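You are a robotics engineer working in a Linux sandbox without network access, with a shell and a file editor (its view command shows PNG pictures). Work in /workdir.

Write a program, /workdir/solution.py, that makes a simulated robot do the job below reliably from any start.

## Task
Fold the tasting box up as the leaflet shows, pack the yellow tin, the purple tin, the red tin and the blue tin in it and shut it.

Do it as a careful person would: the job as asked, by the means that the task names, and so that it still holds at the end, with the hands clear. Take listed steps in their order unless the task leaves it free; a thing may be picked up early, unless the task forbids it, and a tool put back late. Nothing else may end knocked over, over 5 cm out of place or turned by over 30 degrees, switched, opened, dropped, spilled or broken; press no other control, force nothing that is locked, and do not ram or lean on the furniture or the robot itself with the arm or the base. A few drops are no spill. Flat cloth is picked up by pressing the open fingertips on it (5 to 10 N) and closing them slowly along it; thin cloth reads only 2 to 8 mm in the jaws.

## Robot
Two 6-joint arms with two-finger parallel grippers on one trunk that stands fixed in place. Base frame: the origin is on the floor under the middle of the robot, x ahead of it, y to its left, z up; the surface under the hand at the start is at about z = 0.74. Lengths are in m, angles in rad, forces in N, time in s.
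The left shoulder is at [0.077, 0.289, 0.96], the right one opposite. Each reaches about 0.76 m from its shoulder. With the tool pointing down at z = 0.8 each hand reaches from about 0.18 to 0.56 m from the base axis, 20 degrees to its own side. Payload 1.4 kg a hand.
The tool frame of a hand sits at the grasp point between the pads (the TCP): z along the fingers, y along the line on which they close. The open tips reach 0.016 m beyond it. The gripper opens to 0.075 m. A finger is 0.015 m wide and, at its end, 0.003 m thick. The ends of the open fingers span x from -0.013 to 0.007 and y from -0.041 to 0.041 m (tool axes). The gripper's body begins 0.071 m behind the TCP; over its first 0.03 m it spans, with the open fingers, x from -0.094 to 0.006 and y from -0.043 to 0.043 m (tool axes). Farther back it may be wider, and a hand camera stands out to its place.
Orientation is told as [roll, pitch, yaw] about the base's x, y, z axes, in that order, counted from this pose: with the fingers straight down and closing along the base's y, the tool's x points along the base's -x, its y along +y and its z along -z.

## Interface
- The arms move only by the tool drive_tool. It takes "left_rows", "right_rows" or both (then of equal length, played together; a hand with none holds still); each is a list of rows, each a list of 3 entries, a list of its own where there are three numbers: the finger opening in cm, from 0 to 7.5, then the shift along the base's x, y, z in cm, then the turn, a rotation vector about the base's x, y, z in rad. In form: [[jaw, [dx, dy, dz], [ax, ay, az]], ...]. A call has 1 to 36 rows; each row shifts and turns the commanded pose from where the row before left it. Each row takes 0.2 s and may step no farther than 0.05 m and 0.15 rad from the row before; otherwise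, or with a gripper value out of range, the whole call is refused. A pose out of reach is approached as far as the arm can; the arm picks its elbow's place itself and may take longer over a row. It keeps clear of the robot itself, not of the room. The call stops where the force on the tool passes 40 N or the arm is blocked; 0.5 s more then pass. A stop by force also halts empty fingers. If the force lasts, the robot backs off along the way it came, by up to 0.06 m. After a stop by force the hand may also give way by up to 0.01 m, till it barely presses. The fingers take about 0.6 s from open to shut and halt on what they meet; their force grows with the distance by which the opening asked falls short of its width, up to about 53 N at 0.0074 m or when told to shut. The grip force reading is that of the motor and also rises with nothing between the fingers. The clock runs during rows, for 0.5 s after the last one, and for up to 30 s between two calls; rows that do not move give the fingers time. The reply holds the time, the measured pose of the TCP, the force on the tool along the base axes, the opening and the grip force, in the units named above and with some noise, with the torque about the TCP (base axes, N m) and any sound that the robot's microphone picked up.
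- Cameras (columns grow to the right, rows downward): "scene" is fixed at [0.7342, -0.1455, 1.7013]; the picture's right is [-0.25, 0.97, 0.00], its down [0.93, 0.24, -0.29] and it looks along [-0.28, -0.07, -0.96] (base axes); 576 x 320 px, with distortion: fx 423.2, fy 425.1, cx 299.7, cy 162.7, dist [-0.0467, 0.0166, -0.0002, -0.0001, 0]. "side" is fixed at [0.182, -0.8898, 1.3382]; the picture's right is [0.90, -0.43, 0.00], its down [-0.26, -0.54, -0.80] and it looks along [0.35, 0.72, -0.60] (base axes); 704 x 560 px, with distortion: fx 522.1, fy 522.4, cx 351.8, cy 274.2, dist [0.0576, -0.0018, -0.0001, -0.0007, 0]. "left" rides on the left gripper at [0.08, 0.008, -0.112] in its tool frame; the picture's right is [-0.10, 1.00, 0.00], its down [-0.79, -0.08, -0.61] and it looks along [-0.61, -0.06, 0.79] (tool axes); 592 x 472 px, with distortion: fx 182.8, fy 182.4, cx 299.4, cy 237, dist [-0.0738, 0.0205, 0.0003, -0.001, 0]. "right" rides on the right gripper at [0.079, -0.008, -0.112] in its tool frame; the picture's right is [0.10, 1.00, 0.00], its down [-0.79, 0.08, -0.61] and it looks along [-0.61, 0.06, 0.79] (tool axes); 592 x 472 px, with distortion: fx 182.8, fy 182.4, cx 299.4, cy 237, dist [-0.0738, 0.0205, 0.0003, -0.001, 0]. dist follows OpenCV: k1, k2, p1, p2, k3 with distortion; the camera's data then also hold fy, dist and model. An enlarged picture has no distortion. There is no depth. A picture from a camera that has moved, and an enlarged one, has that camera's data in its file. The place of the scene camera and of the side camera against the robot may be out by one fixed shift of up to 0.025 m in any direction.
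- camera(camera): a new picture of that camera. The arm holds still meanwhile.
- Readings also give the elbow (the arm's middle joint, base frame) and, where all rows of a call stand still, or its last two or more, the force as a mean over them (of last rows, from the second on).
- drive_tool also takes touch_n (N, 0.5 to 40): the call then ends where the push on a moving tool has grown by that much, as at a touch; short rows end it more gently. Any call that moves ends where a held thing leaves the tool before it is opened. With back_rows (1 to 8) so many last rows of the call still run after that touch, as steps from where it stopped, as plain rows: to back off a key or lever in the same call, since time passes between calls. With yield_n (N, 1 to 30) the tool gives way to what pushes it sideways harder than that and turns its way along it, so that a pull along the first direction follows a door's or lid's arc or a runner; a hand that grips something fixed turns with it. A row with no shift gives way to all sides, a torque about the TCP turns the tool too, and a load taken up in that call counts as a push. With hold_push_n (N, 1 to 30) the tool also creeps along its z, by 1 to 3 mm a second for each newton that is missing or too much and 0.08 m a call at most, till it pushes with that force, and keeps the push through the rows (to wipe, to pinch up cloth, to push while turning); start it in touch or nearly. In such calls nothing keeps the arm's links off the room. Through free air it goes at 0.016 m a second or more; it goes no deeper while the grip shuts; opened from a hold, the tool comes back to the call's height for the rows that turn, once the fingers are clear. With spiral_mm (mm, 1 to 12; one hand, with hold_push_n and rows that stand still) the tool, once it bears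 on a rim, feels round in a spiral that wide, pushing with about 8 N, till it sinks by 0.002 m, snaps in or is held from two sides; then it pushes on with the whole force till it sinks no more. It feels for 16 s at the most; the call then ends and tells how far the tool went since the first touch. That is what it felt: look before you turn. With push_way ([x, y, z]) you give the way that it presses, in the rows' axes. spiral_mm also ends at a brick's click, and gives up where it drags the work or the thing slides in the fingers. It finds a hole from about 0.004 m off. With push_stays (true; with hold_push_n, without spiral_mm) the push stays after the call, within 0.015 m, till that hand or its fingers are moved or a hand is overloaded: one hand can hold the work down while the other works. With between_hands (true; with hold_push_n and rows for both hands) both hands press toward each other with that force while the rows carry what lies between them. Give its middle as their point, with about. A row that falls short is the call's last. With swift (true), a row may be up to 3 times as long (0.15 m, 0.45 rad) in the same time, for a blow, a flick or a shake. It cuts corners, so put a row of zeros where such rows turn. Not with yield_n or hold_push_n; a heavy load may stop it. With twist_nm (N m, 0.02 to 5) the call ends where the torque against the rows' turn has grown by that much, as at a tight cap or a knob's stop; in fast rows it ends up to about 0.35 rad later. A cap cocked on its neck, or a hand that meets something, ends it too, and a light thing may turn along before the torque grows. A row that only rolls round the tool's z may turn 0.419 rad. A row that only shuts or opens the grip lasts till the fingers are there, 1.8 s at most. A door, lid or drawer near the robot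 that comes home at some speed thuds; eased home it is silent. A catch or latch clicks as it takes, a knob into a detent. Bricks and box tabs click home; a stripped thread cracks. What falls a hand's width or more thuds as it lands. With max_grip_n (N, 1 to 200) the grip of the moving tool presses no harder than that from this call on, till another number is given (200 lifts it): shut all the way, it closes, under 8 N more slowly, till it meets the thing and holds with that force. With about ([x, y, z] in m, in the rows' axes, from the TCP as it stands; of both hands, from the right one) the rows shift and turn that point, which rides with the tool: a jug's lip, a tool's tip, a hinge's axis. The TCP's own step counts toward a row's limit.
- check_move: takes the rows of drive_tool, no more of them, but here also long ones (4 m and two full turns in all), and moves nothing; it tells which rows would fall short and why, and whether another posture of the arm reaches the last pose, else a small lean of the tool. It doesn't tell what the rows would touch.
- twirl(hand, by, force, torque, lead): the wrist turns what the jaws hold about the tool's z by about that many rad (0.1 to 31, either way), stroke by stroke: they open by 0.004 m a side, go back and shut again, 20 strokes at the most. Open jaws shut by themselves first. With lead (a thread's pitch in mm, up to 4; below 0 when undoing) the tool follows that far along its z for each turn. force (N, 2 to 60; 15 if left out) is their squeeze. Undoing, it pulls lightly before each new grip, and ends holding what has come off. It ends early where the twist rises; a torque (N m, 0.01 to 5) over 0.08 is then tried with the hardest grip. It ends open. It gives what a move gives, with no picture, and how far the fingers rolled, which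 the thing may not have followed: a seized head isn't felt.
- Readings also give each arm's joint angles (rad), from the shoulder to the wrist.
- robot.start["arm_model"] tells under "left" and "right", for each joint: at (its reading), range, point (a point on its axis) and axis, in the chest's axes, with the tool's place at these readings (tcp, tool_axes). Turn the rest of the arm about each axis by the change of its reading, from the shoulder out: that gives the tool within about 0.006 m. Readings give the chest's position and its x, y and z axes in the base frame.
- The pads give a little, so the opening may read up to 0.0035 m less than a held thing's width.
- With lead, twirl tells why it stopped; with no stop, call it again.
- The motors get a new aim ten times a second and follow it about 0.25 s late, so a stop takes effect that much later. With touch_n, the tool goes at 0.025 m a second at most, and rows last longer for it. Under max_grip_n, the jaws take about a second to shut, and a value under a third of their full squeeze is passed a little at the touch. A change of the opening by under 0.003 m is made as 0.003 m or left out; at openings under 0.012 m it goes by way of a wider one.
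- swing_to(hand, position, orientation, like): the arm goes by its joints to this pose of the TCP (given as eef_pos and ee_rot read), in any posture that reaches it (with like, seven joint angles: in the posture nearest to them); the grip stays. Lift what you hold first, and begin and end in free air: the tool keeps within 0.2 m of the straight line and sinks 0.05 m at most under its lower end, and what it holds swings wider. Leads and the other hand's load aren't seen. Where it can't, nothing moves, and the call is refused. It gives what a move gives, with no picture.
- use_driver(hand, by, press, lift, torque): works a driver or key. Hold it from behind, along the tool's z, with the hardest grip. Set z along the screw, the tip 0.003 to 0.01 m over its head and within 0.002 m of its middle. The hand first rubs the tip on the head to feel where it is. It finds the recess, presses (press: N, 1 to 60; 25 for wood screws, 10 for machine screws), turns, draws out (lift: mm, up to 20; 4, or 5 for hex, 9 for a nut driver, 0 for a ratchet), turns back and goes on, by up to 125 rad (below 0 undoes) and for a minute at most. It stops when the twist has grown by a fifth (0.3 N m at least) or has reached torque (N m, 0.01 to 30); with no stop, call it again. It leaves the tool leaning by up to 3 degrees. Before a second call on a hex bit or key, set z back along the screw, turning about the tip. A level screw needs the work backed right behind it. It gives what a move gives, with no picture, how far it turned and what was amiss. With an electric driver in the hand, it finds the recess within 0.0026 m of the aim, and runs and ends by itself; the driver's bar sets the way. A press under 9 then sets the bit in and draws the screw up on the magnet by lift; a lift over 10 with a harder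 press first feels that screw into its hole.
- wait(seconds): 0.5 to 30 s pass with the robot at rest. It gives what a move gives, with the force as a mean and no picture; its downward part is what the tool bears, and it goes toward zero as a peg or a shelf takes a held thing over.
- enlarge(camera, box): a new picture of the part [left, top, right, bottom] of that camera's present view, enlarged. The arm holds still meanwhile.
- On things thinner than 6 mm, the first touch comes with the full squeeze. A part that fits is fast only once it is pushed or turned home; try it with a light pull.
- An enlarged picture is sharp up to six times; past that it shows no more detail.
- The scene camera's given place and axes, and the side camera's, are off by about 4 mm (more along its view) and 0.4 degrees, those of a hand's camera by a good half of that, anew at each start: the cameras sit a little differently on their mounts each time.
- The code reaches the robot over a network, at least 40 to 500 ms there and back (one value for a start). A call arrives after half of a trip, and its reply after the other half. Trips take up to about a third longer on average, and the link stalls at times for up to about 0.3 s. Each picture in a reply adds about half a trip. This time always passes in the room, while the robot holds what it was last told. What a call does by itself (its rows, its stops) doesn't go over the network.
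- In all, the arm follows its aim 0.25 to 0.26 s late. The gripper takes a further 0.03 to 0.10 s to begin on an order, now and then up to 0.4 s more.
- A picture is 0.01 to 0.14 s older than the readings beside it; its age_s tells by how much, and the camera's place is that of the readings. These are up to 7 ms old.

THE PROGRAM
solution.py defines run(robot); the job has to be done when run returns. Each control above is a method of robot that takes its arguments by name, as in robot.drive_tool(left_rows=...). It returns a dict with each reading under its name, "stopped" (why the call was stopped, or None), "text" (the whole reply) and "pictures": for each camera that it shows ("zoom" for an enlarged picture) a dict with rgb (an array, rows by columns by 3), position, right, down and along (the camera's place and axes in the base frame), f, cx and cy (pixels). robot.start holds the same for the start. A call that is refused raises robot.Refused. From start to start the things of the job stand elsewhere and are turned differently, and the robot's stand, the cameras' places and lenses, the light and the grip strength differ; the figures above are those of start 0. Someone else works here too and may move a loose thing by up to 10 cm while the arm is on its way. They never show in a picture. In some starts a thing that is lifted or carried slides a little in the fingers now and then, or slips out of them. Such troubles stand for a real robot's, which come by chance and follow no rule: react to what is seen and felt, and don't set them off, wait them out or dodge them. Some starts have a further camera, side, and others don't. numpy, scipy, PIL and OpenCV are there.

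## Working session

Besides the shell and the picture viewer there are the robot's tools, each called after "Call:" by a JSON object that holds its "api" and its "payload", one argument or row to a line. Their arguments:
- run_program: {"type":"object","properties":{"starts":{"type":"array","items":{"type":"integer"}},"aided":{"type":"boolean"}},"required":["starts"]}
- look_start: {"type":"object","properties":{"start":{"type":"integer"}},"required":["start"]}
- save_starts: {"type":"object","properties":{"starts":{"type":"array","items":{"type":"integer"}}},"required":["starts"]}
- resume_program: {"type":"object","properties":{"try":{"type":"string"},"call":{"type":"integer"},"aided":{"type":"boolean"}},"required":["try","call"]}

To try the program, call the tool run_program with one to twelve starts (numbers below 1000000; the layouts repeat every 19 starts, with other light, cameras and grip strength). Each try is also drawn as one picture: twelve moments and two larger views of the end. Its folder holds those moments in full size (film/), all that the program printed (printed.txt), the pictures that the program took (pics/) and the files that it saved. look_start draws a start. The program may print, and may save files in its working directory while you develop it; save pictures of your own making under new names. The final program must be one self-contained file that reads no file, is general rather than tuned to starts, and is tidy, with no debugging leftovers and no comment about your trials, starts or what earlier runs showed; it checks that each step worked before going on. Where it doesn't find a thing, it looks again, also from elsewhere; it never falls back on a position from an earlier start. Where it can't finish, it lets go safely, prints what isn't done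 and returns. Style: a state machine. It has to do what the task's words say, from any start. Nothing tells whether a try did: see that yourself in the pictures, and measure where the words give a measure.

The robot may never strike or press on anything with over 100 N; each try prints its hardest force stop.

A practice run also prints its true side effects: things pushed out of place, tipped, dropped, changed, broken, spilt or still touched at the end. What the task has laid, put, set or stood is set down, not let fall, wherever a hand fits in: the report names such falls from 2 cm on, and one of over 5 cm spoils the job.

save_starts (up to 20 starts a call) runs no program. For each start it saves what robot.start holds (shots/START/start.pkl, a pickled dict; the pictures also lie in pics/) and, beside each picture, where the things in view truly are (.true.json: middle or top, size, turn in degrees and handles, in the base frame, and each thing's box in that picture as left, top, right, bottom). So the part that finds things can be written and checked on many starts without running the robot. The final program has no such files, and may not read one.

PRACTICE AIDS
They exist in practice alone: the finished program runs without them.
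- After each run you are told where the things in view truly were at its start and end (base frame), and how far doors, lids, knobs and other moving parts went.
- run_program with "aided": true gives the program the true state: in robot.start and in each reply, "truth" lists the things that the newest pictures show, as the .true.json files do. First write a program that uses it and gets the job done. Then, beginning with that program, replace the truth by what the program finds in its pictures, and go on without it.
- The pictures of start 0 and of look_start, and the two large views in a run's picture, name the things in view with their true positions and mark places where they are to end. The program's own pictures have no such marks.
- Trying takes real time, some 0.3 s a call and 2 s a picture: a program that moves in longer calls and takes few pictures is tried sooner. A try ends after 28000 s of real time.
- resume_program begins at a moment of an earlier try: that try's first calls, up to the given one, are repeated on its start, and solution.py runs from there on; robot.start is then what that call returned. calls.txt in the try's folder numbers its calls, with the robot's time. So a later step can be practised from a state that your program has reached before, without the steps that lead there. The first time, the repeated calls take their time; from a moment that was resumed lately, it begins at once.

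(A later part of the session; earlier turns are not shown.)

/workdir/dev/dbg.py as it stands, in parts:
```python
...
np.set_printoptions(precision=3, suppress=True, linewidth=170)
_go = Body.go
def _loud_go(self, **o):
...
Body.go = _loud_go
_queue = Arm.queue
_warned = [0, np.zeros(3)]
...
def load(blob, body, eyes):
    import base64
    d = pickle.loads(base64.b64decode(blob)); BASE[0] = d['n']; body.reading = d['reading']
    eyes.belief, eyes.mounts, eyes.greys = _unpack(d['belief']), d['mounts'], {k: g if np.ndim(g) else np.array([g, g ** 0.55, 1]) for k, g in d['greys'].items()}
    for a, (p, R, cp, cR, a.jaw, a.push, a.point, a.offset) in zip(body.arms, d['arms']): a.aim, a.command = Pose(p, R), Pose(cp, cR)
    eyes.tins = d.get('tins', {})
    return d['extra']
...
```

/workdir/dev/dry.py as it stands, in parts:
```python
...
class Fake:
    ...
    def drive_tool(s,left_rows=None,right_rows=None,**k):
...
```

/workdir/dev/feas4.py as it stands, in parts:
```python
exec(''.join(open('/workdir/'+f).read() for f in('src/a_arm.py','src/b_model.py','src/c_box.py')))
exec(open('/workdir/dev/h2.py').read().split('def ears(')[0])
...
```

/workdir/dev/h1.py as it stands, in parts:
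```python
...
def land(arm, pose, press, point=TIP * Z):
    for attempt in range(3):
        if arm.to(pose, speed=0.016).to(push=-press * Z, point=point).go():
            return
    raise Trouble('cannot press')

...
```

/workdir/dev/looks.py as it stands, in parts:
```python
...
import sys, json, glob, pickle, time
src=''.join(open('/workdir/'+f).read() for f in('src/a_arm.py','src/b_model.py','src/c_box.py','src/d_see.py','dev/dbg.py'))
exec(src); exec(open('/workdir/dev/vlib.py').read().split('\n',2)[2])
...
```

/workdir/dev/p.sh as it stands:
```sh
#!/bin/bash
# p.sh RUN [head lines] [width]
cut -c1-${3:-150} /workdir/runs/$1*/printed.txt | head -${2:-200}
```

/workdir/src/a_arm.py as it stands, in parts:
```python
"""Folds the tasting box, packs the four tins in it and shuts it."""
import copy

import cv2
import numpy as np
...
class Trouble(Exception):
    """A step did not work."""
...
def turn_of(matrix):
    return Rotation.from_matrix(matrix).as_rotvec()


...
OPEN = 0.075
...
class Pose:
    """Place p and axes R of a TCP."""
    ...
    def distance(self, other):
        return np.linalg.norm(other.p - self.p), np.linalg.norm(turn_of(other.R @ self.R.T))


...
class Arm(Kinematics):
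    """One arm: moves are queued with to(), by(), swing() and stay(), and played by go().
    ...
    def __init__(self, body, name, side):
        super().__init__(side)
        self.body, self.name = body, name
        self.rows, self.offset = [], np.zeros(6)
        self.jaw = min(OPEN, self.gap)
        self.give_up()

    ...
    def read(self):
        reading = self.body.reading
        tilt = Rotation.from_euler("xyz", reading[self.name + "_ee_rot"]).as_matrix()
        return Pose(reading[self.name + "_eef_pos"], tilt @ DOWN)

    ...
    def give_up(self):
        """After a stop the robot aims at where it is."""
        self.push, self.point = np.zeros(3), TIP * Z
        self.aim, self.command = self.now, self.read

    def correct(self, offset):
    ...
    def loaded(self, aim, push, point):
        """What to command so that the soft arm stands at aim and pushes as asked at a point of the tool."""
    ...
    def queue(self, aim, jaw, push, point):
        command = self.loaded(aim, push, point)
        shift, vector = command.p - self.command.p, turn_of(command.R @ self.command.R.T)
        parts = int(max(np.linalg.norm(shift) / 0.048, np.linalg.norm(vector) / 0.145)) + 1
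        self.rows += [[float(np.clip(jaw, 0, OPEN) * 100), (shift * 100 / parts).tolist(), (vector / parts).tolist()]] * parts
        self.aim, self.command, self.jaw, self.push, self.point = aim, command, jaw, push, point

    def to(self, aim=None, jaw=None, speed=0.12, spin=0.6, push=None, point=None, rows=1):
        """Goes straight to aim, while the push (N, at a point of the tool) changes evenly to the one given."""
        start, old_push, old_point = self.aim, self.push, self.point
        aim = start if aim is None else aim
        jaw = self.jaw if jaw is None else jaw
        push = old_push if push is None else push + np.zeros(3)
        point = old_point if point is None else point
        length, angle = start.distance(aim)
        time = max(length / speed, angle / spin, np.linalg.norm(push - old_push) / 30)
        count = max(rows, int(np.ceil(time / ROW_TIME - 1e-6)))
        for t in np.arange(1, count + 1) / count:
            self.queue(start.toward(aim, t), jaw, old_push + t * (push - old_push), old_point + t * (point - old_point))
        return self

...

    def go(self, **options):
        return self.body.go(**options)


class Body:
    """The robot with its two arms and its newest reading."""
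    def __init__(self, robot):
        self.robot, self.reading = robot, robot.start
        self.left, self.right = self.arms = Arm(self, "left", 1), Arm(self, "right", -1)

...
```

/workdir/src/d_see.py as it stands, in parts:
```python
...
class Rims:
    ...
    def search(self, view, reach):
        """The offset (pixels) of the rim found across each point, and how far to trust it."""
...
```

```bash
cd /workdir && python3 - <<'EOF'
s=open('src/a_arm.py').read()
s=s.replace("import copy\n","import copy\nimport re\n")
s=s.replace("        self.rows, self.offset = [], np.zeros(6)","        self.steps, self.offset = [], np.zeros(6)")
s=s.replace('''        self.aim, self.command = self.now, self.read
''','''        self.aim, self.command, self.sent, self.steps = self.now, self.read, self.read, []
''')
a=s.index("        command = self.loaded(aim, push, point)\n"); b=s.index("    def to(self, aim=None")
s=s[:a]+'''        self.command = self.loaded(aim, push, point)
        self.aim, self.jaw, self.push, self.point = aim, jaw, push, point
        self.steps.append((self.command, jaw))

'''+s[b:]
a=s.index("    def go(self, **options):\n        \"\"\"Plays")
s=s[:a]+'''    def send(self, tracks, first, options):
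        """Plays as many steps from the first on as one call holds; gives the step that each row belongs to."""
        rows, owners = {arm: [] for arm in tracks}, []
        for index in range(first, len(next(iter(tracks.values())))):
            sizes = np.array([arm.sent.distance(track[index][0]) for arm, track in tracks.items()])
            parts = int((sizes / [0.048, 0.145]).max()) + 1
            if len(owners) + parts > 36:
                break
            for arm, track in tracks.items():
                command, jaw = track[index]
                shift, vector = (command.p - arm.sent.p) * 100 / parts, turn_of(command.R @ arm.sent.R.T) / parts
                rows[arm] += [[float(np.clip(jaw, 0, OPEN) * 100), shift.tolist(), vector.tolist()]] * parts
                arm.sent = command
            owners += [index] * parts
        self.reading = self.robot.drive_tool(**{arm.name + "_rows": each for arm, each in rows.items()}, **options)
        self.heard += re.findall(r"heard: (.*)", self.reading["text"])
        return owners

    def go(self, carrying=False, **options):
        """Plays the queued steps of both arms. Card that slides between the pads stops a call; then it goes on."""
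        count = max(len(arm.steps) for arm in self.arms)
        tracks = {arm: arm.steps + [(arm.command, arm.jaw)] * (count - len(arm.steps)) for arm in self.arms}
        moving, done, slips = [arm for arm in self.arms if arm.steps], 0, 0
        self.left.steps, self.right.steps = [], []
        while done < count:
            owners = self.send({arm: tracks[arm] for arm in moving}, done, options)
            stop, done, options = self.reading["stopped"], owners[-1] + 1, {}
            if stop and "left the tool" in stop and not carrying and slips < 4:
                row = re.search(r"row (\\d+)", stop)
                done = owners[min(int(row[1]), len(owners)) - 1] if row else owners[-1]
                moving, slips = self.arms, slips + 1
                for arm in self.arms:
                    arm.sent = arm.read
            elif stop or "out of reach" in self.reading["text"]:
                for arm in self.arms if stop else moving:
                    arm.give_up()
                raise Trouble(stop or "a pose was out of reach")
'''
s=s.replace("        self.robot, self.reading = robot, robot.start\n","        self.robot, self.reading, self.heard = robot, robot.start, []\n")
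s=s.replace("        return self.body.go(**options)","        self.body.go(**options)")
open('src/a_arm.py','w').write(s)
s=open('dev/dbg.py').read()
a=s.index("_go = Body.go"); b=s.index("_queue = Arm.queue")
s=s[:a]+'''_send = Body.send
def _loud_send(self, *a):
    out = _send(self, *a); r = self.reading
    if r['stopped'] or 'out of reach' in r['text']:
        print('STOP t%.0f' % r['t'], [l[:90] for l in r['text'].split('\\n') if not l.startswith(('left_', 'right_', 't:', 'chest', 'left joints', 'right joints'))])
    return out
Body.send = _loud_send
'''+s[b:]
s=s.replace("a.aim, a.command = Pose(p, R), Pose(cp, cR)","a.aim, a.command, a.sent = Pose(p, R), Pose(cp, cR), Pose(cp, cR)")
open('dev/dbg.py','w').write(s)
s=open('dev/h1.py').read()
s=s.replace('''    for attempt in range(3):
        if arm.to(pose, speed=0.016).to(push=-press * Z, point=point).go():
            return
    raise Trouble('cannot press')''','''    arm.to(pose, speed=0.016).to(push=-press * Z, point=point).go()''')
open('dev/h1.py','w').write(s)
s=open('dev/h5.py').read()
s+='''
def sync(body, eyes): body.right.give_up()
'''
open('dev/h5.py','w').write(s)
EOF
dev/b.sh "dev/h1.py dev/h2.py dev/h3.py dev/h4.py dev/h5.py" "pack sync raise_lid wings tuck shut" 046 pack | cut -c1-170 | tail -2
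```

```text
press  t603 g 3.0 Fg 10 push [  0.   0. -10.] F [ 0. -1. -0.] off [-0. -0.  0.] 
dry: calls 54 pics 28 t 610
```

Call:
{"api": "resume_program", "payload": {
  "try": "046_start7",
  "call": 210,
  "aided": true
}}

```text
start 7: the program crashed; ended at 572 s after 45 calls; force stops 0; side effects: tasting box front is still touched; tasting box inner is still touched; picture: runs/048_start7/film.png
truly, at the start (base frame, m): tasting box middle [0.398, -0.071, 0.741], turned 160.0 degrees; tin middle [0.63, 0.222, 0.756], turned 114.0 degrees; tasting box inside top [0.397, -0.072, 0.743], turned 160.0 degrees; tin middle [0.432, 0.213, 0.756], turned -101.0 degrees; tin middle [0.398, 0.382, 0.756], turned 32.0 degrees; tin middle [0.54, 0.317, 0.756], turned -172.0 degrees; tasting box right side middle [0.297, -0.034, 0.741], turned to -0.0 degrees (shut 90.0, open 0.0); tasting box right back ear middle [0.261, -0.134, 0.741], turned to 0.0 degrees (shut 90.0, open 0.0); tasting box right front ear middle [0.334, 0.067, 0.741], turned to -0.0 degrees (shut 90.0, open 0.0); tasting box back wall middle [0.361, -0.171, 0.741], turned to -0.0 degrees (shut 90.0, open 0.0); tasting box front wall middle [0.434, 0.03, 0.741], turned to -0.0 degrees (shut 90.0, open 0.0); tasting box right lid wing middle [0.235, -0.237, 0.741], turned to 0.0 degrees (shut 90.0, open 0.0); tasting box wall top middle [0.444, 0.056, 0.741], turned to -0.0 degrees (shut 90.0, open 0.0); tasting box inner wall middle [0.453, 0.083, 0.741], turned to -0.0 degrees (shut 90.0, open 0.0); tasting box lid middle [0.327, -0.267, 0.741], turned to -0.0 degrees (shut 90.0, open 0.0); tasting box left side middle [0.498, -0.107, 0.741], turned to -0.0 degrees (shut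 90.0, open 0.0)
truly, at the end (base frame, m): tasting box middle [0.362, -0.085, 0.742], turned 174.0 degrees; tin middle [0.389, -0.117, 0.76], turned 80.0 degrees; tasting box inside top [0.362, -0.086, 0.743], turned 174.0 degrees; tin middle [0.326, -0.115, 0.76], turned -76.0 degrees; tin middle [0.394, -0.063, 0.76], turned 60.0 degrees; tin middle [0.333, -0.051, 0.76], turned 134.0 degrees; tasting box wall top middle [0.371, -0.007, 0.792], turned to 93.0 degrees (shut 90.0, open 0.0); tasting box front wall middle [0.371, -0.003, 0.767], turned to 89.5 degrees (shut 90.0, open 0.0); tasting box inner wall middle [0.371, -0.01, 0.767], turned to 87.5 degrees (shut 90.0, open 0.0); tasting box left side middle [0.443, -0.094, 0.767], turned to 89.9 degrees (shut 90.0, open 0.0); tasting box right side middle [0.281, -0.076, 0.767], turned to 89.7 degrees (shut 90.0, open 0.0); tasting box lid flap middle [0.339, -0.29, 0.906], turned to -2.8 degrees (shut 90.0, open 0.0); tasting box right lid wing middle [0.248, -0.238, 0.822], turned to 0.0 degrees (shut 90.0, open 0.0); tasting box left back ear middle [0.406, -0.171, 0.767], turned to 85.3 degrees (shut 90.0, open 0.0); tasting box right back ear middle [0.3, -0.159, 0.767], turned to 84.7 degrees (shut 90.0, open 0.0); tasting box back wall middle [0.35, -0.191, 0.746], turned to 9.2 degrees (shut 90.0, open 0.0)
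truly, parts that move: tasting box right side turns from 90 (shut) to 0 (open) degrees: -0 at the start, -0 to 90.1 on the way, 89.7 at the end; tasting box right back ear turns from 90 (shut) to 0 (open) degrees: 0 at the start, 0 to 84.7 on the way, 84.7 at the end; tasting box right front ear turns from 90 (shut) to 0 (open) degrees: -0 at the start, -0 to 89.6 on the way, 89.6 at the end; tasting box back wall turns from 90 (shut) to 0 (open) degrees: -0 at the start, -0 to 25.4 on the way, 9.2 at the end; tasting box front wall turns from 90 (shut) to 0 (open) degrees: -0 at the start, -0 to 89.6 on the way, 89.5 at the end; tasting box right lid wing turns from 90 (shut) to 0 (open) degrees: 0 at the start, 0 to 0 on the way, 0 at the end; tasting box wall top turns from 90 (shut) to 0 (open) degrees: -0 at the start, -0 to 93.3 on the way, 93 at the end; tasting box inner wall turns from 90 (shut) to 0 (open) degrees: -0 at the start, -0 to 87.5 on the way, 87.5 at the end
49  0.95 ] [-0.042  0.131  0.288] [-0.576  0.486  1.571  1.577  0.753 -0.666]
  look40 r q0.59 0.357 -0.080 84 err -6 3 -0 tilt 0 bw=90~2/13 l=135~3/57 t=15~4/21
SAVED raise_lid t492.6
left wing from 0 flip 1 lean 0 to 126 merit 0.5
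  look41 r q0.83 0.355 -0.080 84 err -8 3 -0 tilt 0 
pinch  t502 g 2.2 Fg 54 push [0. 0. 0.] F [1. 1. 1.] off [ 1. -2.  2.] 
top    t511 g 2.2 Fg 54 push [0. 0. 0.] F [ 1. -2.  0.] off [-1. -1. -1.] 
      true l=60.9 t=3.8 lw=124.5 ([0.363, -0.083, 0.741], 0)
  look42 r q0.82 0.355 -0.082 84 err -7 1 -0 tilt 0 t=26~2/12 lw=75~1/72
left wing from 75 flip -1 lean 24 to 152 merit 0.3
  look43 r q0.84 0.355 -0.080 84 err -7 3 -0 tilt 0 
pinch  t530 g 2.2 Fg 54 push [0. 0. 0.] F [1. 0. 2.] off [ 1. -2.  2.] 
top    t536 g 1.9 Fg 54 push [0. 0. 0.] F [ 0. -1. -0.] off [-1. -0. -1.] 
      true l=57.2 t=-20.2 lw=148.3 rw=0.0 lbe=85.3 ([0.364, -0.084, 0.741], 0)
  look44 r q0.77 0.357 -0.081 84 err -6 3 -0 tilt 0 t=7~2/-3 lw=88~1/86
left wing from 88 flip -1 lean 36 to 157 merit 0.5
  look45 r q0.67 0.357 -0.081 84 err -6 3 -0 tilt 0 
pinch  t551 g 2.2 Fg 54 push [0. 0. 0.] F [-0.  0.  1.] off [-0. -1.  1.] 
top    t558 g 2.2 Fg 54 push [0. 0. 0.] F [-0. -2.  0.] off [-2.  3. -3.] 
      true l=60.0 t=-17.7 lw=155.9 rw=0.0 lbe=85.3 ([0.363, -0.085, 0.741], 0)
  look46 r q0.85 0.357 -0.081 84 err -5 4 -0 tilt 0 lw=109~1/92
right wing from 30 flip -1 lean 24 to 157 merit 1.0
STOP t571 ['stops so far: 1', "stopped in row 34 (right hand): the arm was blocked (arm near the robot's body); the comma"]
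Traceback (most recent call last):
  File "solution.py", line 1506, in run
    step(body, eyes); save(step.__name__, body, eyes)
    ~~~~^^^^^^^^^^^^
  File "solution.py", line 1433, in wings
    R.swing(R.eased(start().back(0.10)), jaw=0.06).to(R.eased(start().back(0.045))).go(max_grip_n=200); eyes.look(R)
    ~~~~~~~~~~~~~~~~~~~~~~~~~~~~~~~~~~~~~~~~~~~~~~~~~~~~~~~~~~~~~~~~~~~~~~~~~~~~~~~~~~^^^^^^^^^^^^^^^^
  File "solution.py", line 319, in go
    self.body.go(**options)
    ~~~~~~~~~~~~^^^^^^^^^^^
  File "solution.py", line 368, in go
    raise Trouble(stop or "a pose was out of reach")
<run_path>.Trouble: stopped in row 34 (right hand): the arm was blocked (arm near the robot's body); the commanded pose is now the measured one
```

```bash
cd /workdir && dev/p.sh 048 14 170; python3 dev/looks.py 048 2 640 40t 43t 46t | cut -c1-100; ls runs/048_start7/film
```

```text
SAVED sync t445.9
front  t450 g 8.9 Fg 37 push [0. 0. 0.] F [ 1. -0.  1.] off [ 1. -1.  2.] 
  look38 r q0.89 0.356 -0.081 84 err -7 1 -0 tilt 0 
down   t458 a 16.7 z 2.1 psi -2.3 g 70.2 Fg 0 F -4 25
roll   t468 a -1.5 z 5.0 psi 39.7 g 37.8 Fg 16 F 3 20
  look39 r q0.92 0.357 -0.082 84 err -6 1 -0 tilt 0 t=22~2/19
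down   t477 g 5.4 Fg 0 push [ 0.  0. -2.] F [1. 2. 5.] off [-3. -2.  3.] 
up     t488 g 0.0 Fg 17 push [ 3.7  0.  -0.2] F [-1. -2.  2.] off [ 7. -1. 11.] 
      true bw=25.4 l=107.8 t=20.7 lw=0.1 lbe=85.3 rbe=84.7 ([0.363, -0.083, 0.741], 0)
!! right [ 0.327 -0.349  0.95 ] [-0.042  0.131  0.288] [-0.576  0.486  1.571  1.577  0.753 -0.666]
  look40 r q0.59 0.357 -0.080 84 err -6 3 -0 tilt 0 bw=90~2/13 l=135~3/57 t=15~4/21
SAVED raise_lid t492.6
left wing from 0 flip 1 lean 0 to 126 merit 0.5
  look41 r q0.83 0.355 -0.080 84 err -8 3 -0 tilt 0 
  look0 r q0.89 0.357 -0.081 84 err -6 2 -0 tilt 0 
   0.1 s
  look0 r q0.84 0.353 -0.080 83 err -9 3 -1 tilt 0 
   0.1 s
  look0 r q0.82 0.356 -0.080 83 err -6 5 -1 tilt 0 
   0.1 s
00_446s.png
01_471s.png
02_471s.png
03_488s.png
04_488s.png
05_511s.png
06_511s.png
07_537s.png
08_537s.png
09_558s.png
10_558s.png
11_572s.png
```

View /workdir/runs/048_start7/film.png

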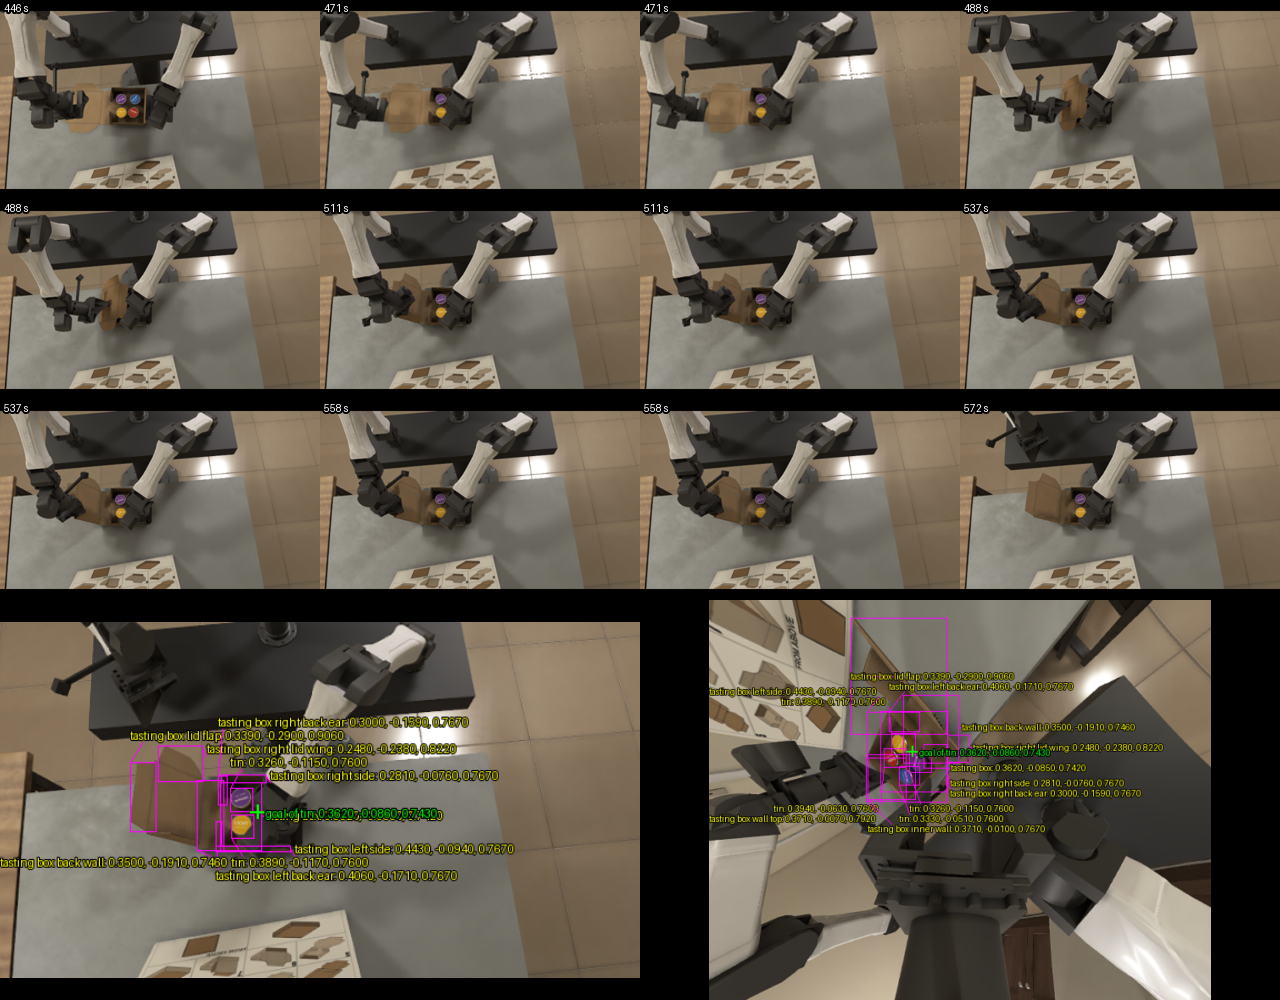

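```bash
cd /workdir && ls && ls dev src && wc -l src/*.py dev/*.py && cat src/a_arm.py
```

```text
dev
klog.pkl
log.pkl
pics
runs
shots
solution.py
src
start0
dev:
b.sh
dbg.py
dry.py
e1.py
e2.py
e3.py
e4.py
e5.py
e6.py
e7.py
e8.py
e9.py
f1.py
f2.py
f3.py
f4.py
feas1.py
feas2.py
feas3.py
feas4.py
fitcol.py
fitk.py
g1.py
g2.py
geo.py
h1.py
h2.py
h3.py
h4.py
h5.py
kerr.pkl
kin0.py
last.sh
lay.png
lay.py
lib0.py
looks.py
m.png
main.py
mk.sh
mont.py
ov.py
ov1.png
ov2.png
ov2.py
ov3.png
p.sh
rect.png
rect.py
rect_raw.png
res.py
show.sh
t1.py
t2.py
t3.py
top.py
v1.py
v2.py
v3.py
v4.py
v5.py
v6.py
v7.py
vlib.py

src:
a_arm.py
b_model.py
c_box.py
d_see.py
   368 src/a_arm.py
   121 src/b_model.py
    31 src/c_box.py
   424 src/d_see.py
    79 dev/dbg.py
    31 dev/dry.py
    20 dev/e1.py
    28 dev/e2.py
    34 dev/e3.py
    38 dev/e4.py
    37 dev/e5.py
    45 dev/e6.py
    20 dev/e7.py
    32 dev/e8.py
    14 dev/e9.py
    70 dev/f1.py
    25 dev/f2.py
    22 dev/f3.py
    46 dev/f4.py
    29 dev/feas1.py
    19 dev/feas2.py
    19 dev/feas3.py
    13 dev/feas4.py
    12 dev/fitcol.py
    17 dev/fitk.py
   202 dev/g1.py
    40 dev/g2.py
    19 dev/geo.py
   201 dev/h1.py
    82 dev/h2.py
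    27 dev/h3.py
    49 dev/h4.py
   116 dev/h5.py
    19 dev/kin0.py
    24 dev/lay.py
   117 dev/lib0.py
    21 dev/looks.py
     8 dev/main.py
    12 dev/mont.py
    17 dev/ov.py
    10 dev/ov2.py
    28 dev/rect.py
     8 dev/res.py
    21 dev/t1.py
    11 dev/t2.py
    10 dev/t3.py
    20 dev/top.py
    13 dev/v1.py
    15 dev/v2.py
    16 dev/v3.py
    22 dev/v4.py
    12 dev/v5.py
    35 dev/v6.py
    25 dev/v7.py
    40 dev/vlib.py
  2834 total
"""Folds the tasting box, packs the four tins in it and shuts it."""
import copy
import re

import cv2
import numpy as np
from scipy.optimize import least_squares
from scipy.spatial.transform import Rotation

X, Y, Z = np.eye(3)
MM = 0.001
DEG = np.pi / 180
TABLE = 0.74
DOWN = np.diag([-1.0, 1.0, -1.0])


class Trouble(Exception):
    """A step did not work."""


def turn(vector):
    return cv2.Rodrigues(np.asarray(vector, float))[0]


def turn_of(matrix):
    return Rotation.from_matrix(matrix).as_rotvec()


def unit(vector):
    return np.asarray(vector, float) / np.linalg.norm(vector)


def heading(angle):
    return np.array([np.cos(angle), np.sin(angle), 0.0])


def wrap(angle):
    return (angle + np.pi) % (2 * np.pi) - np.pi


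# ---------------------------------------------------------------- the arms

JOINT_LOW = np.array([-2.58, -1.53, 0.45, -1.535, -1.535, -2.059])
JOINT_HIGH = np.array([2.58, 2.05, 3.054, 1.535, 1.535, 2.059])
JOINT_STIFFNESS = np.array([80.0, 80.0, 80.0, 10.0, 10.0, 10.0])
JOINT_FLEX = np.array([0.0005, 0.0005, 0.0005, 0.009, 0.009, 0.009])
HAND_WEIGHT, HAND_MIDDLE = np.array([0, 0, -9.0]), np.array([-0.04, 0, -0.11])
UPPER_ARM, FOREARM, FOREARM_RISE, WRIST = 0.264, 0.245, 0.06, 0.074
WRIST_TO_TCP = np.array([0.044, 0.0, 0.1663])
TIP = 0.016
OPEN = 0.075
ROW_TIME = 0.2


class Pose:
    """Place p and axes R of a TCP."""

    def __init__(self, p, R):
        self.p, self.R = np.array(p, float), np.array(R, float)

    @staticmethod
    def of_tip(tip, R):
        return Pose(tip - TIP * R[:, 2], R)

    @property
    def tip(self):
        return self.p + TIP * self.R[:, 2]

    def shifted(self, shift):
        return Pose(self.p + shift, self.R)

    def back(self, length):
        return self.shifted(-length * self.R[:, 2])

    def turned(self, vector, about):
        R = turn(vector)
        return Pose(about + R @ (self.p - about), R @ self.R)

    def toward(self, other, share):
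        R = turn(share * turn_of(other.R @ self.R.T)) @ self.R
        return Pose.of_tip(self.tip + share * (other.tip - self.tip), R)

    def distance(self, other):
        return np.linalg.norm(other.p - self.p), np.linalg.norm(turn_of(other.R @ self.R.T))


def tool_axes(closing, pointing=-Z):
    """Axes of a tool whose fingers point one way and close along another."""
    z = unit(pointing)
    y = unit(closing - z * (closing @ z))
    return np.column_stack([np.cross(y, z), y, z])


def hand_balls(side, jaw):
    """Balls (x, y, z, radius; tool axes) that cover a hand."""
    finger = [(4, 13, 1.3, 3), (-3, 13, 1.3, 3), (3, 3, 2.5, 4), (-13, 3, 2.5, 4), (-5, 3, 2.5, 4), (2, -10, 4, 5),
              (-24, -10, 4, 5), (-11, -10, 4, 5), (0, -25, 7, 7), (-18, -25, 7, 7), (-36, -25, 7, 7), (-3, -42, 11, 10),
              (-27, -42, 11, 10), (-50, -42, 10, 9), (-6, -62, 14, 13), (-32, -62, 14, 13), (-58, -62, 14, 13),
              (-85, -66, 13, 11)]
    balls = [(x, s * (jaw / MM / 2 + y), z, r) for s in (-1, 1) for x, z, y, r in finger]
    balls += [(x, y, -81, 13) for x in (-82, -57, -31, -6) for y in (-34, -17, 0, 17, 34)]
    balls += [(-44, 0, z, 30) for z in (-110, -135, -160, -175)] + [(-82, 0, -100, 16)]
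    balls += [(x, 8 * side, -125, 8) for x in (0, 20, 40, 60)] + [(88, 8 * side, -121, 17)]
    return np.array(balls) * MM


def gap_between(first, second):
    apart = np.linalg.norm(first[:, None, :3] - second[None, :, :3], axis=2)
    return (apart - first[:, None, 3] - second[None, :, 3]).min()


def gap_to_trunk(balls):
    outside = np.maximum(np.maximum(balls[:, :3] - [0.14, 0.42, 0.84], [-0.1, -0.42, 0.78] - balls[:, :3]), 0)
    return (np.linalg.norm(outside, axis=1) - balls[:, 3]).min()


class Kinematics:
    """Geometry and springiness of one arm; side is 1 for the left and -1 for the right."""

    def __init__(self, side):
        self.side = side
        self.root = np.array([0.06, 0.3 * side, 0.96])

    def joints(self, pose):
        """Joint angles that reach a pose, or None."""
        wrist = pose.p - pose.R @ WRIST_TO_TCP - self.root
        swing = np.arctan2(wrist[1], wrist[0])
        axes = turn(-swing * Z) @ pose.R
        lean = np.arcsin(np.clip(axes[1, 2], -1, 1))
        pitch = (np.arctan2(-axes[2, 2], axes[0, 2]) + np.pi / 2) % (2 * np.pi) - np.pi / 2
        x = (turn(pitch * Y) @ turn(lean * Z)).T @ axes[:, 0]
        out = np.hypot(wrist[0], wrist[1]) - 0.02 - WRIST * np.cos(pitch)
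        up = wrist[2] + WRIST * np.sin(pitch)
        lower, span = np.hypot(FOREARM, FOREARM_RISE), np.hypot(out, up)
        at_shoulder = (UPPER_ARM ** 2 + span ** 2 - lower ** 2) / (2 * UPPER_ARM * span)
        at_elbow = (UPPER_ARM ** 2 + lower ** 2 - span ** 2) / (2 * UPPER_ARM * lower)
        if max(abs(at_shoulder), abs(at_elbow)) > 1:
            return None
        shoulder = np.arctan2(out, up) - np.arccos(at_shoulder)
        elbow = np.arccos(-at_elbow) + np.arctan2(FOREARM_RISE, FOREARM)
        return np.array([swing, shoulder, elbow, pitch - shoulder - elbow + np.pi / 2, lean, np.arctan2(x[1], -x[2])])

    def links(self, q):
        """A point on each joint and the axes of the link beyond it."""
        offsets = [self.root, 0.02 * X, UPPER_ARM * Z, np.array([FOREARM, 0, FOREARM_RISE]), WRIST * X, 0 * X]
        turns = [q[0] * Z, q[1] * Y, (q[2] - np.pi / 2) * Y, q[3] * Y, q[4] * Z, q[5] * X]
        p, R, out = np.zeros(3), np.eye(3), []
        for offset, vector in zip(offsets, turns):
            p, R = p + R @ offset, R @ turn(vector)
            out.append((p, R))
        return out

    def pose(self, q):
        p, R = self.links(q)[-1]
        R = np.column_stack([-R[:, 2], R[:, 1], R[:, 0]])
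        return Pose(p + R @ WRIST_TO_TCP, R)

    def margin(self, pose):
        """How far (rad) the nearest joint is from its stop at a pose; negative out of reach."""
        q = self.joints(pose)
        return -1.0 if q is None else min((q - JOINT_LOW).min(), (JOINT_HIGH - q).min())

    def eased(self, pose):
        """The pose, with the hand leaned about its tip toward the shoulder as far as is needed to reach it."""
        axis = unit(np.cross(pose.tip - self.root, Z))
        leaned = [pose.turned(angle * axis, pose.tip) for angle in np.arange(0, 45, 3) * DEG]
        margins = np.array([self.margin(each) for each in leaned])
        return leaned[np.argmax(margins >= min(0.1, margins.max() - 0.02))]

    def rates(self, q, at):
        """How a point that rides on the hand moves (3 rows) and how the hand turns (3 rows) with each joint."""
        axes = [(p, R[:, axis]) for (p, R), axis in zip(self.links(q), (2, 1, 1, 1, 2, 0))]
        points, ways = np.array(axes).transpose(1, 0, 2)
        return np.vstack([np.cross(ways, at - points).T, ways.T])

    def torques(self, q, pose, force, point):
        return force @ self.rates(q, pose.p + pose.R @ point)[:3]

    def balls(self, pose, jaw):
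        """Balls (base frame) that cover the hand and the forearm."""
        hand = hand_balls(self.side, jaw)
        hand[:, :3] = pose.p + hand[:, :3] @ pose.R.T
        q = self.joints(pose)
        if q is None:
            return hand
        (elbow, A), (bend, B), (wrist, _) = self.links(q)[2:5]
        points = [wrist + B @ (0.06 * Z), wrist + B @ (0.03 * Z), bend + B @ [0.035, 0, 0.04], bend + 0.015 * B[:, 1],
                  bend - 0.015 * B[:, 1], elbow]
        points += [bend + t * (elbow + A @ [0.03, 0, 0.06] - bend) for t in np.linspace(0.15, 1, 6)]
        points += [elbow + t * (self.root - elbow) for t in (0.2, 0.4, 0.6, 0.8)]
        return np.vstack([hand, np.c_[points, np.full(len(points), 0.036)]])


class Arm(Kinematics):
    """One arm: moves are queued with to(), by(), swing() and stay(), and played by go().

    Its poses are true ones: offset holds by how much the joints stand off their readings.
    """

    def __init__(self, body, name, side):
        super().__init__(side)
        self.body, self.name = body, name
        self.steps, self.offset = [], np.zeros(6)
        self.jaw = min(OPEN, self.gap)
        self.give_up()

    @property
    def read(self):
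        reading = self.body.reading
        tilt = Rotation.from_euler("xyz", reading[self.name + "_ee_rot"]).as_matrix()
        return Pose(reading[self.name + "_eef_pos"], tilt @ DOWN)

    @property
    def now(self):
        pose = self.read
        q = self.joints(pose)
        if q is None:
            return pose
        load = self.torques(q, pose, HAND_WEIGHT, HAND_MIDDLE) - self.torques(q, pose, self.push, self.point)
        return self.pose(q + self.offset + JOINT_FLEX * load)

    @property
    def gap(self):
        return self.body.reading[self.name + "_finger_gap"]

    @property
    def grip(self):
        return self.body.reading[self.name + "_grip_force"]

    @property
    def force(self):
        return np.array(self.body.reading[self.name + "_wrist_force"])

    def give_up(self):
        """After a stop the robot aims at where it is."""
        self.push, self.point = np.zeros(3), TIP * Z
        self.aim, self.command, self.sent, self.steps = self.now, self.read, self.read, []

    def correct(self, offset):
        q = self.joints(self.aim)
        if q is not None:
            self.aim = self.pose(q + offset - self.offset)
        self.offset = offset

    def loaded(self, aim, push, point):
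        """What to command so that the soft arm stands at aim and pushes as asked at a point of the tool."""
        q = self.joints(aim)
        if q is None:
            raise Trouble("the %s arm cannot reach there" % self.name)
        load = self.torques(q, aim, push, point)
        sag = JOINT_FLEX * (self.torques(q, aim, HAND_WEIGHT, HAND_MIDDLE) - load)
        return self.pose(np.clip(q - self.offset - sag + load / JOINT_STIFFNESS, JOINT_LOW - [0, 0, 0.15, 0, 0, 0], JOINT_HIGH))

    def queue(self, aim, jaw, push, point):
        self.command = self.loaded(aim, push, point)
        self.aim, self.jaw, self.push, self.point = aim, jaw, push, point
        self.steps.append((self.command, jaw))

    def to(self, aim=None, jaw=None, speed=0.12, spin=0.6, push=None, point=None, rows=1):
        """Goes straight to aim, while the push (N, at a point of the tool) changes evenly to the one given."""
        start, old_push, old_point = self.aim, self.push, self.point
        aim = start if aim is None else aim
        jaw = self.jaw if jaw is None else jaw
        push = old_push if push is None else push + np.zeros(3)
        point = old_point if point is None else point
        length, angle = start.distance(aim)
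        time = max(length / speed, angle / spin, np.linalg.norm(push - old_push) / 30)
        count = max(rows, int(np.ceil(time / ROW_TIME - 1e-6)))
        for t in np.arange(1, count + 1) / count:
            self.queue(start.toward(aim, t), jaw, old_push + t * (push - old_push), old_point + t * (point - old_point))
        return self

    def by(self, shift, **how):
        return self.to(self.aim.shifted(shift), **how)

    def rise(self, height, **how):
        return self.to(self.eased(self.aim.shifted(height * Z)), **how)

    def stay(self, seconds, jaw=None):
        return self.to(jaw=jaw, rows=int(round(seconds / ROW_TIME)))

    def insist(self, way, most):
        """Pushes harder along a way, up to most (N), by as much as the tool lags along it; gives that lag."""
        lag = (self.aim.tip - self.now.tip) @ way
        rates = way @ self.rates(self.joints(self.aim), self.aim.tip)[:3]
        more = np.clip(lag / np.sum(rates ** 2 * (1 / JOINT_STIFFNESS + JOINT_FLEX)), -self.push @ way, most - self.push @ way)
        self.to(push=self.push + more * way, rows=2)
        return lag

    def shortfall(self, most):
        """The further push (N, this much at most) that would take the soft arm's tip to where it aims."""
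        rates = self.rates(self.joints(self.aim), self.aim.tip)[:3]
        more = np.linalg.solve(rates * (1 / JOINT_STIFFNESS + JOINT_FLEX) @ rates.T, self.aim.tip - self.now.tip)
        return more * min(1, most / (np.linalg.norm(more) + 1e-9))

    def room(self, poses, jaw=0.0):
        """How freely the arm takes these poses: below 0 not at all, from 1 on with ease."""
        other = self.body.other(self)
        others, least = other.balls(other.aim, other.jaw), np.inf
        for pose in poses:
            balls = self.balls(pose, jaw)
            least = min(least, (self.margin(pose) - 0.02) / 0.2, (gap_to_trunk(balls) - 0.026) / 0.02, (gap_between(balls, others) - 0.012) / 0.02)
        return least

    def joint_path(self, start, aim):
        first, last = self.joints(start), self.joints(aim)
        if first is None or last is None:
            raise Trouble("the %s arm cannot reach there" % self.name)
        count = int(np.abs(last - first).max() / 0.1) + 1
        return [self.pose(first + t * (last - first)) for t in np.arange(1, count + 1) / count]

    def swing(self, aim, jaw=None):
        """Goes to aim by the joints."""
        for pose in self.joint_path(self.aim, aim):
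            self.queue(pose, self.jaw if jaw is None else jaw, np.zeros(3), self.point)
        return self

    def go(self, **options):
        self.body.go(**options)


class Body:
    """The robot with its two arms and its newest reading."""

    def __init__(self, robot):
        self.robot, self.reading, self.heard = robot, robot.start, []
        self.left, self.right = self.arms = Arm(self, "left", 1), Arm(self, "right", -1)

    def other(self, arm):
        return self.left if arm is self.right else self.right

    def send(self, tracks, first, options):
        """Plays as many steps from the first on as one call holds; gives the step that each row belongs to."""
        rows, owners = {arm: [] for arm in tracks}, []
        for index in range(first, len(next(iter(tracks.values())))):
            sizes = np.array([arm.sent.distance(track[index][0]) for arm, track in tracks.items()])
            parts = int((sizes / [0.048, 0.145]).max()) + 1
            if len(owners) + parts > 36:
                break
            for arm, track in tracks.items():
                command, jaw = track[index]
                shift, vector = (command.p - arm.sent.p) * 100 / parts, turn_of(command.R @ arm.sent.R.T) / parts
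                rows[arm] += [[float(np.clip(jaw, 0, OPEN) * 100), shift.tolist(), vector.tolist()]] * parts
                arm.sent = command
            owners += [index] * parts
        self.reading = self.robot.drive_tool(**{arm.name + "_rows": each for arm, each in rows.items()}, **options)
        self.heard += re.findall(r"heard: (.*)", self.reading["text"])
        return owners

    def go(self, carrying=False, **options):
        """Plays the queued steps of both arms. Card that slides between the pads stops a call; then it goes on."""
        count = max(len(arm.steps) for arm in self.arms)
        tracks = {arm: arm.steps + [(arm.command, arm.jaw)] * (count - len(arm.steps)) for arm in self.arms}
        moving, done, slips = [arm for arm in self.arms if arm.steps], 0, 0
        self.left.steps, self.right.steps = [], []
        while done < count:
            owners = self.send({arm: tracks[arm] for arm in moving}, done, options)
            stop, done, options = self.reading["stopped"], owners[-1] + 1, {}
            if stop and "left the tool" in stop and not carrying and slips < 4:
                row = re.search(r"row (\d+)", stop)
                done = owners[min(int(row[1]), len(owners)) - 1] if row else owners[-1]
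                moving, slips = self.arms, slips + 1
                for arm in self.arms:
                    arm.sent = arm.read
            elif stop or "out of reach" in self.reading["text"]:
                for arm in self.arms if stop else moving:
                    arm.give_up()
                raise Trouble(stop or "a pose was out of reach")
```

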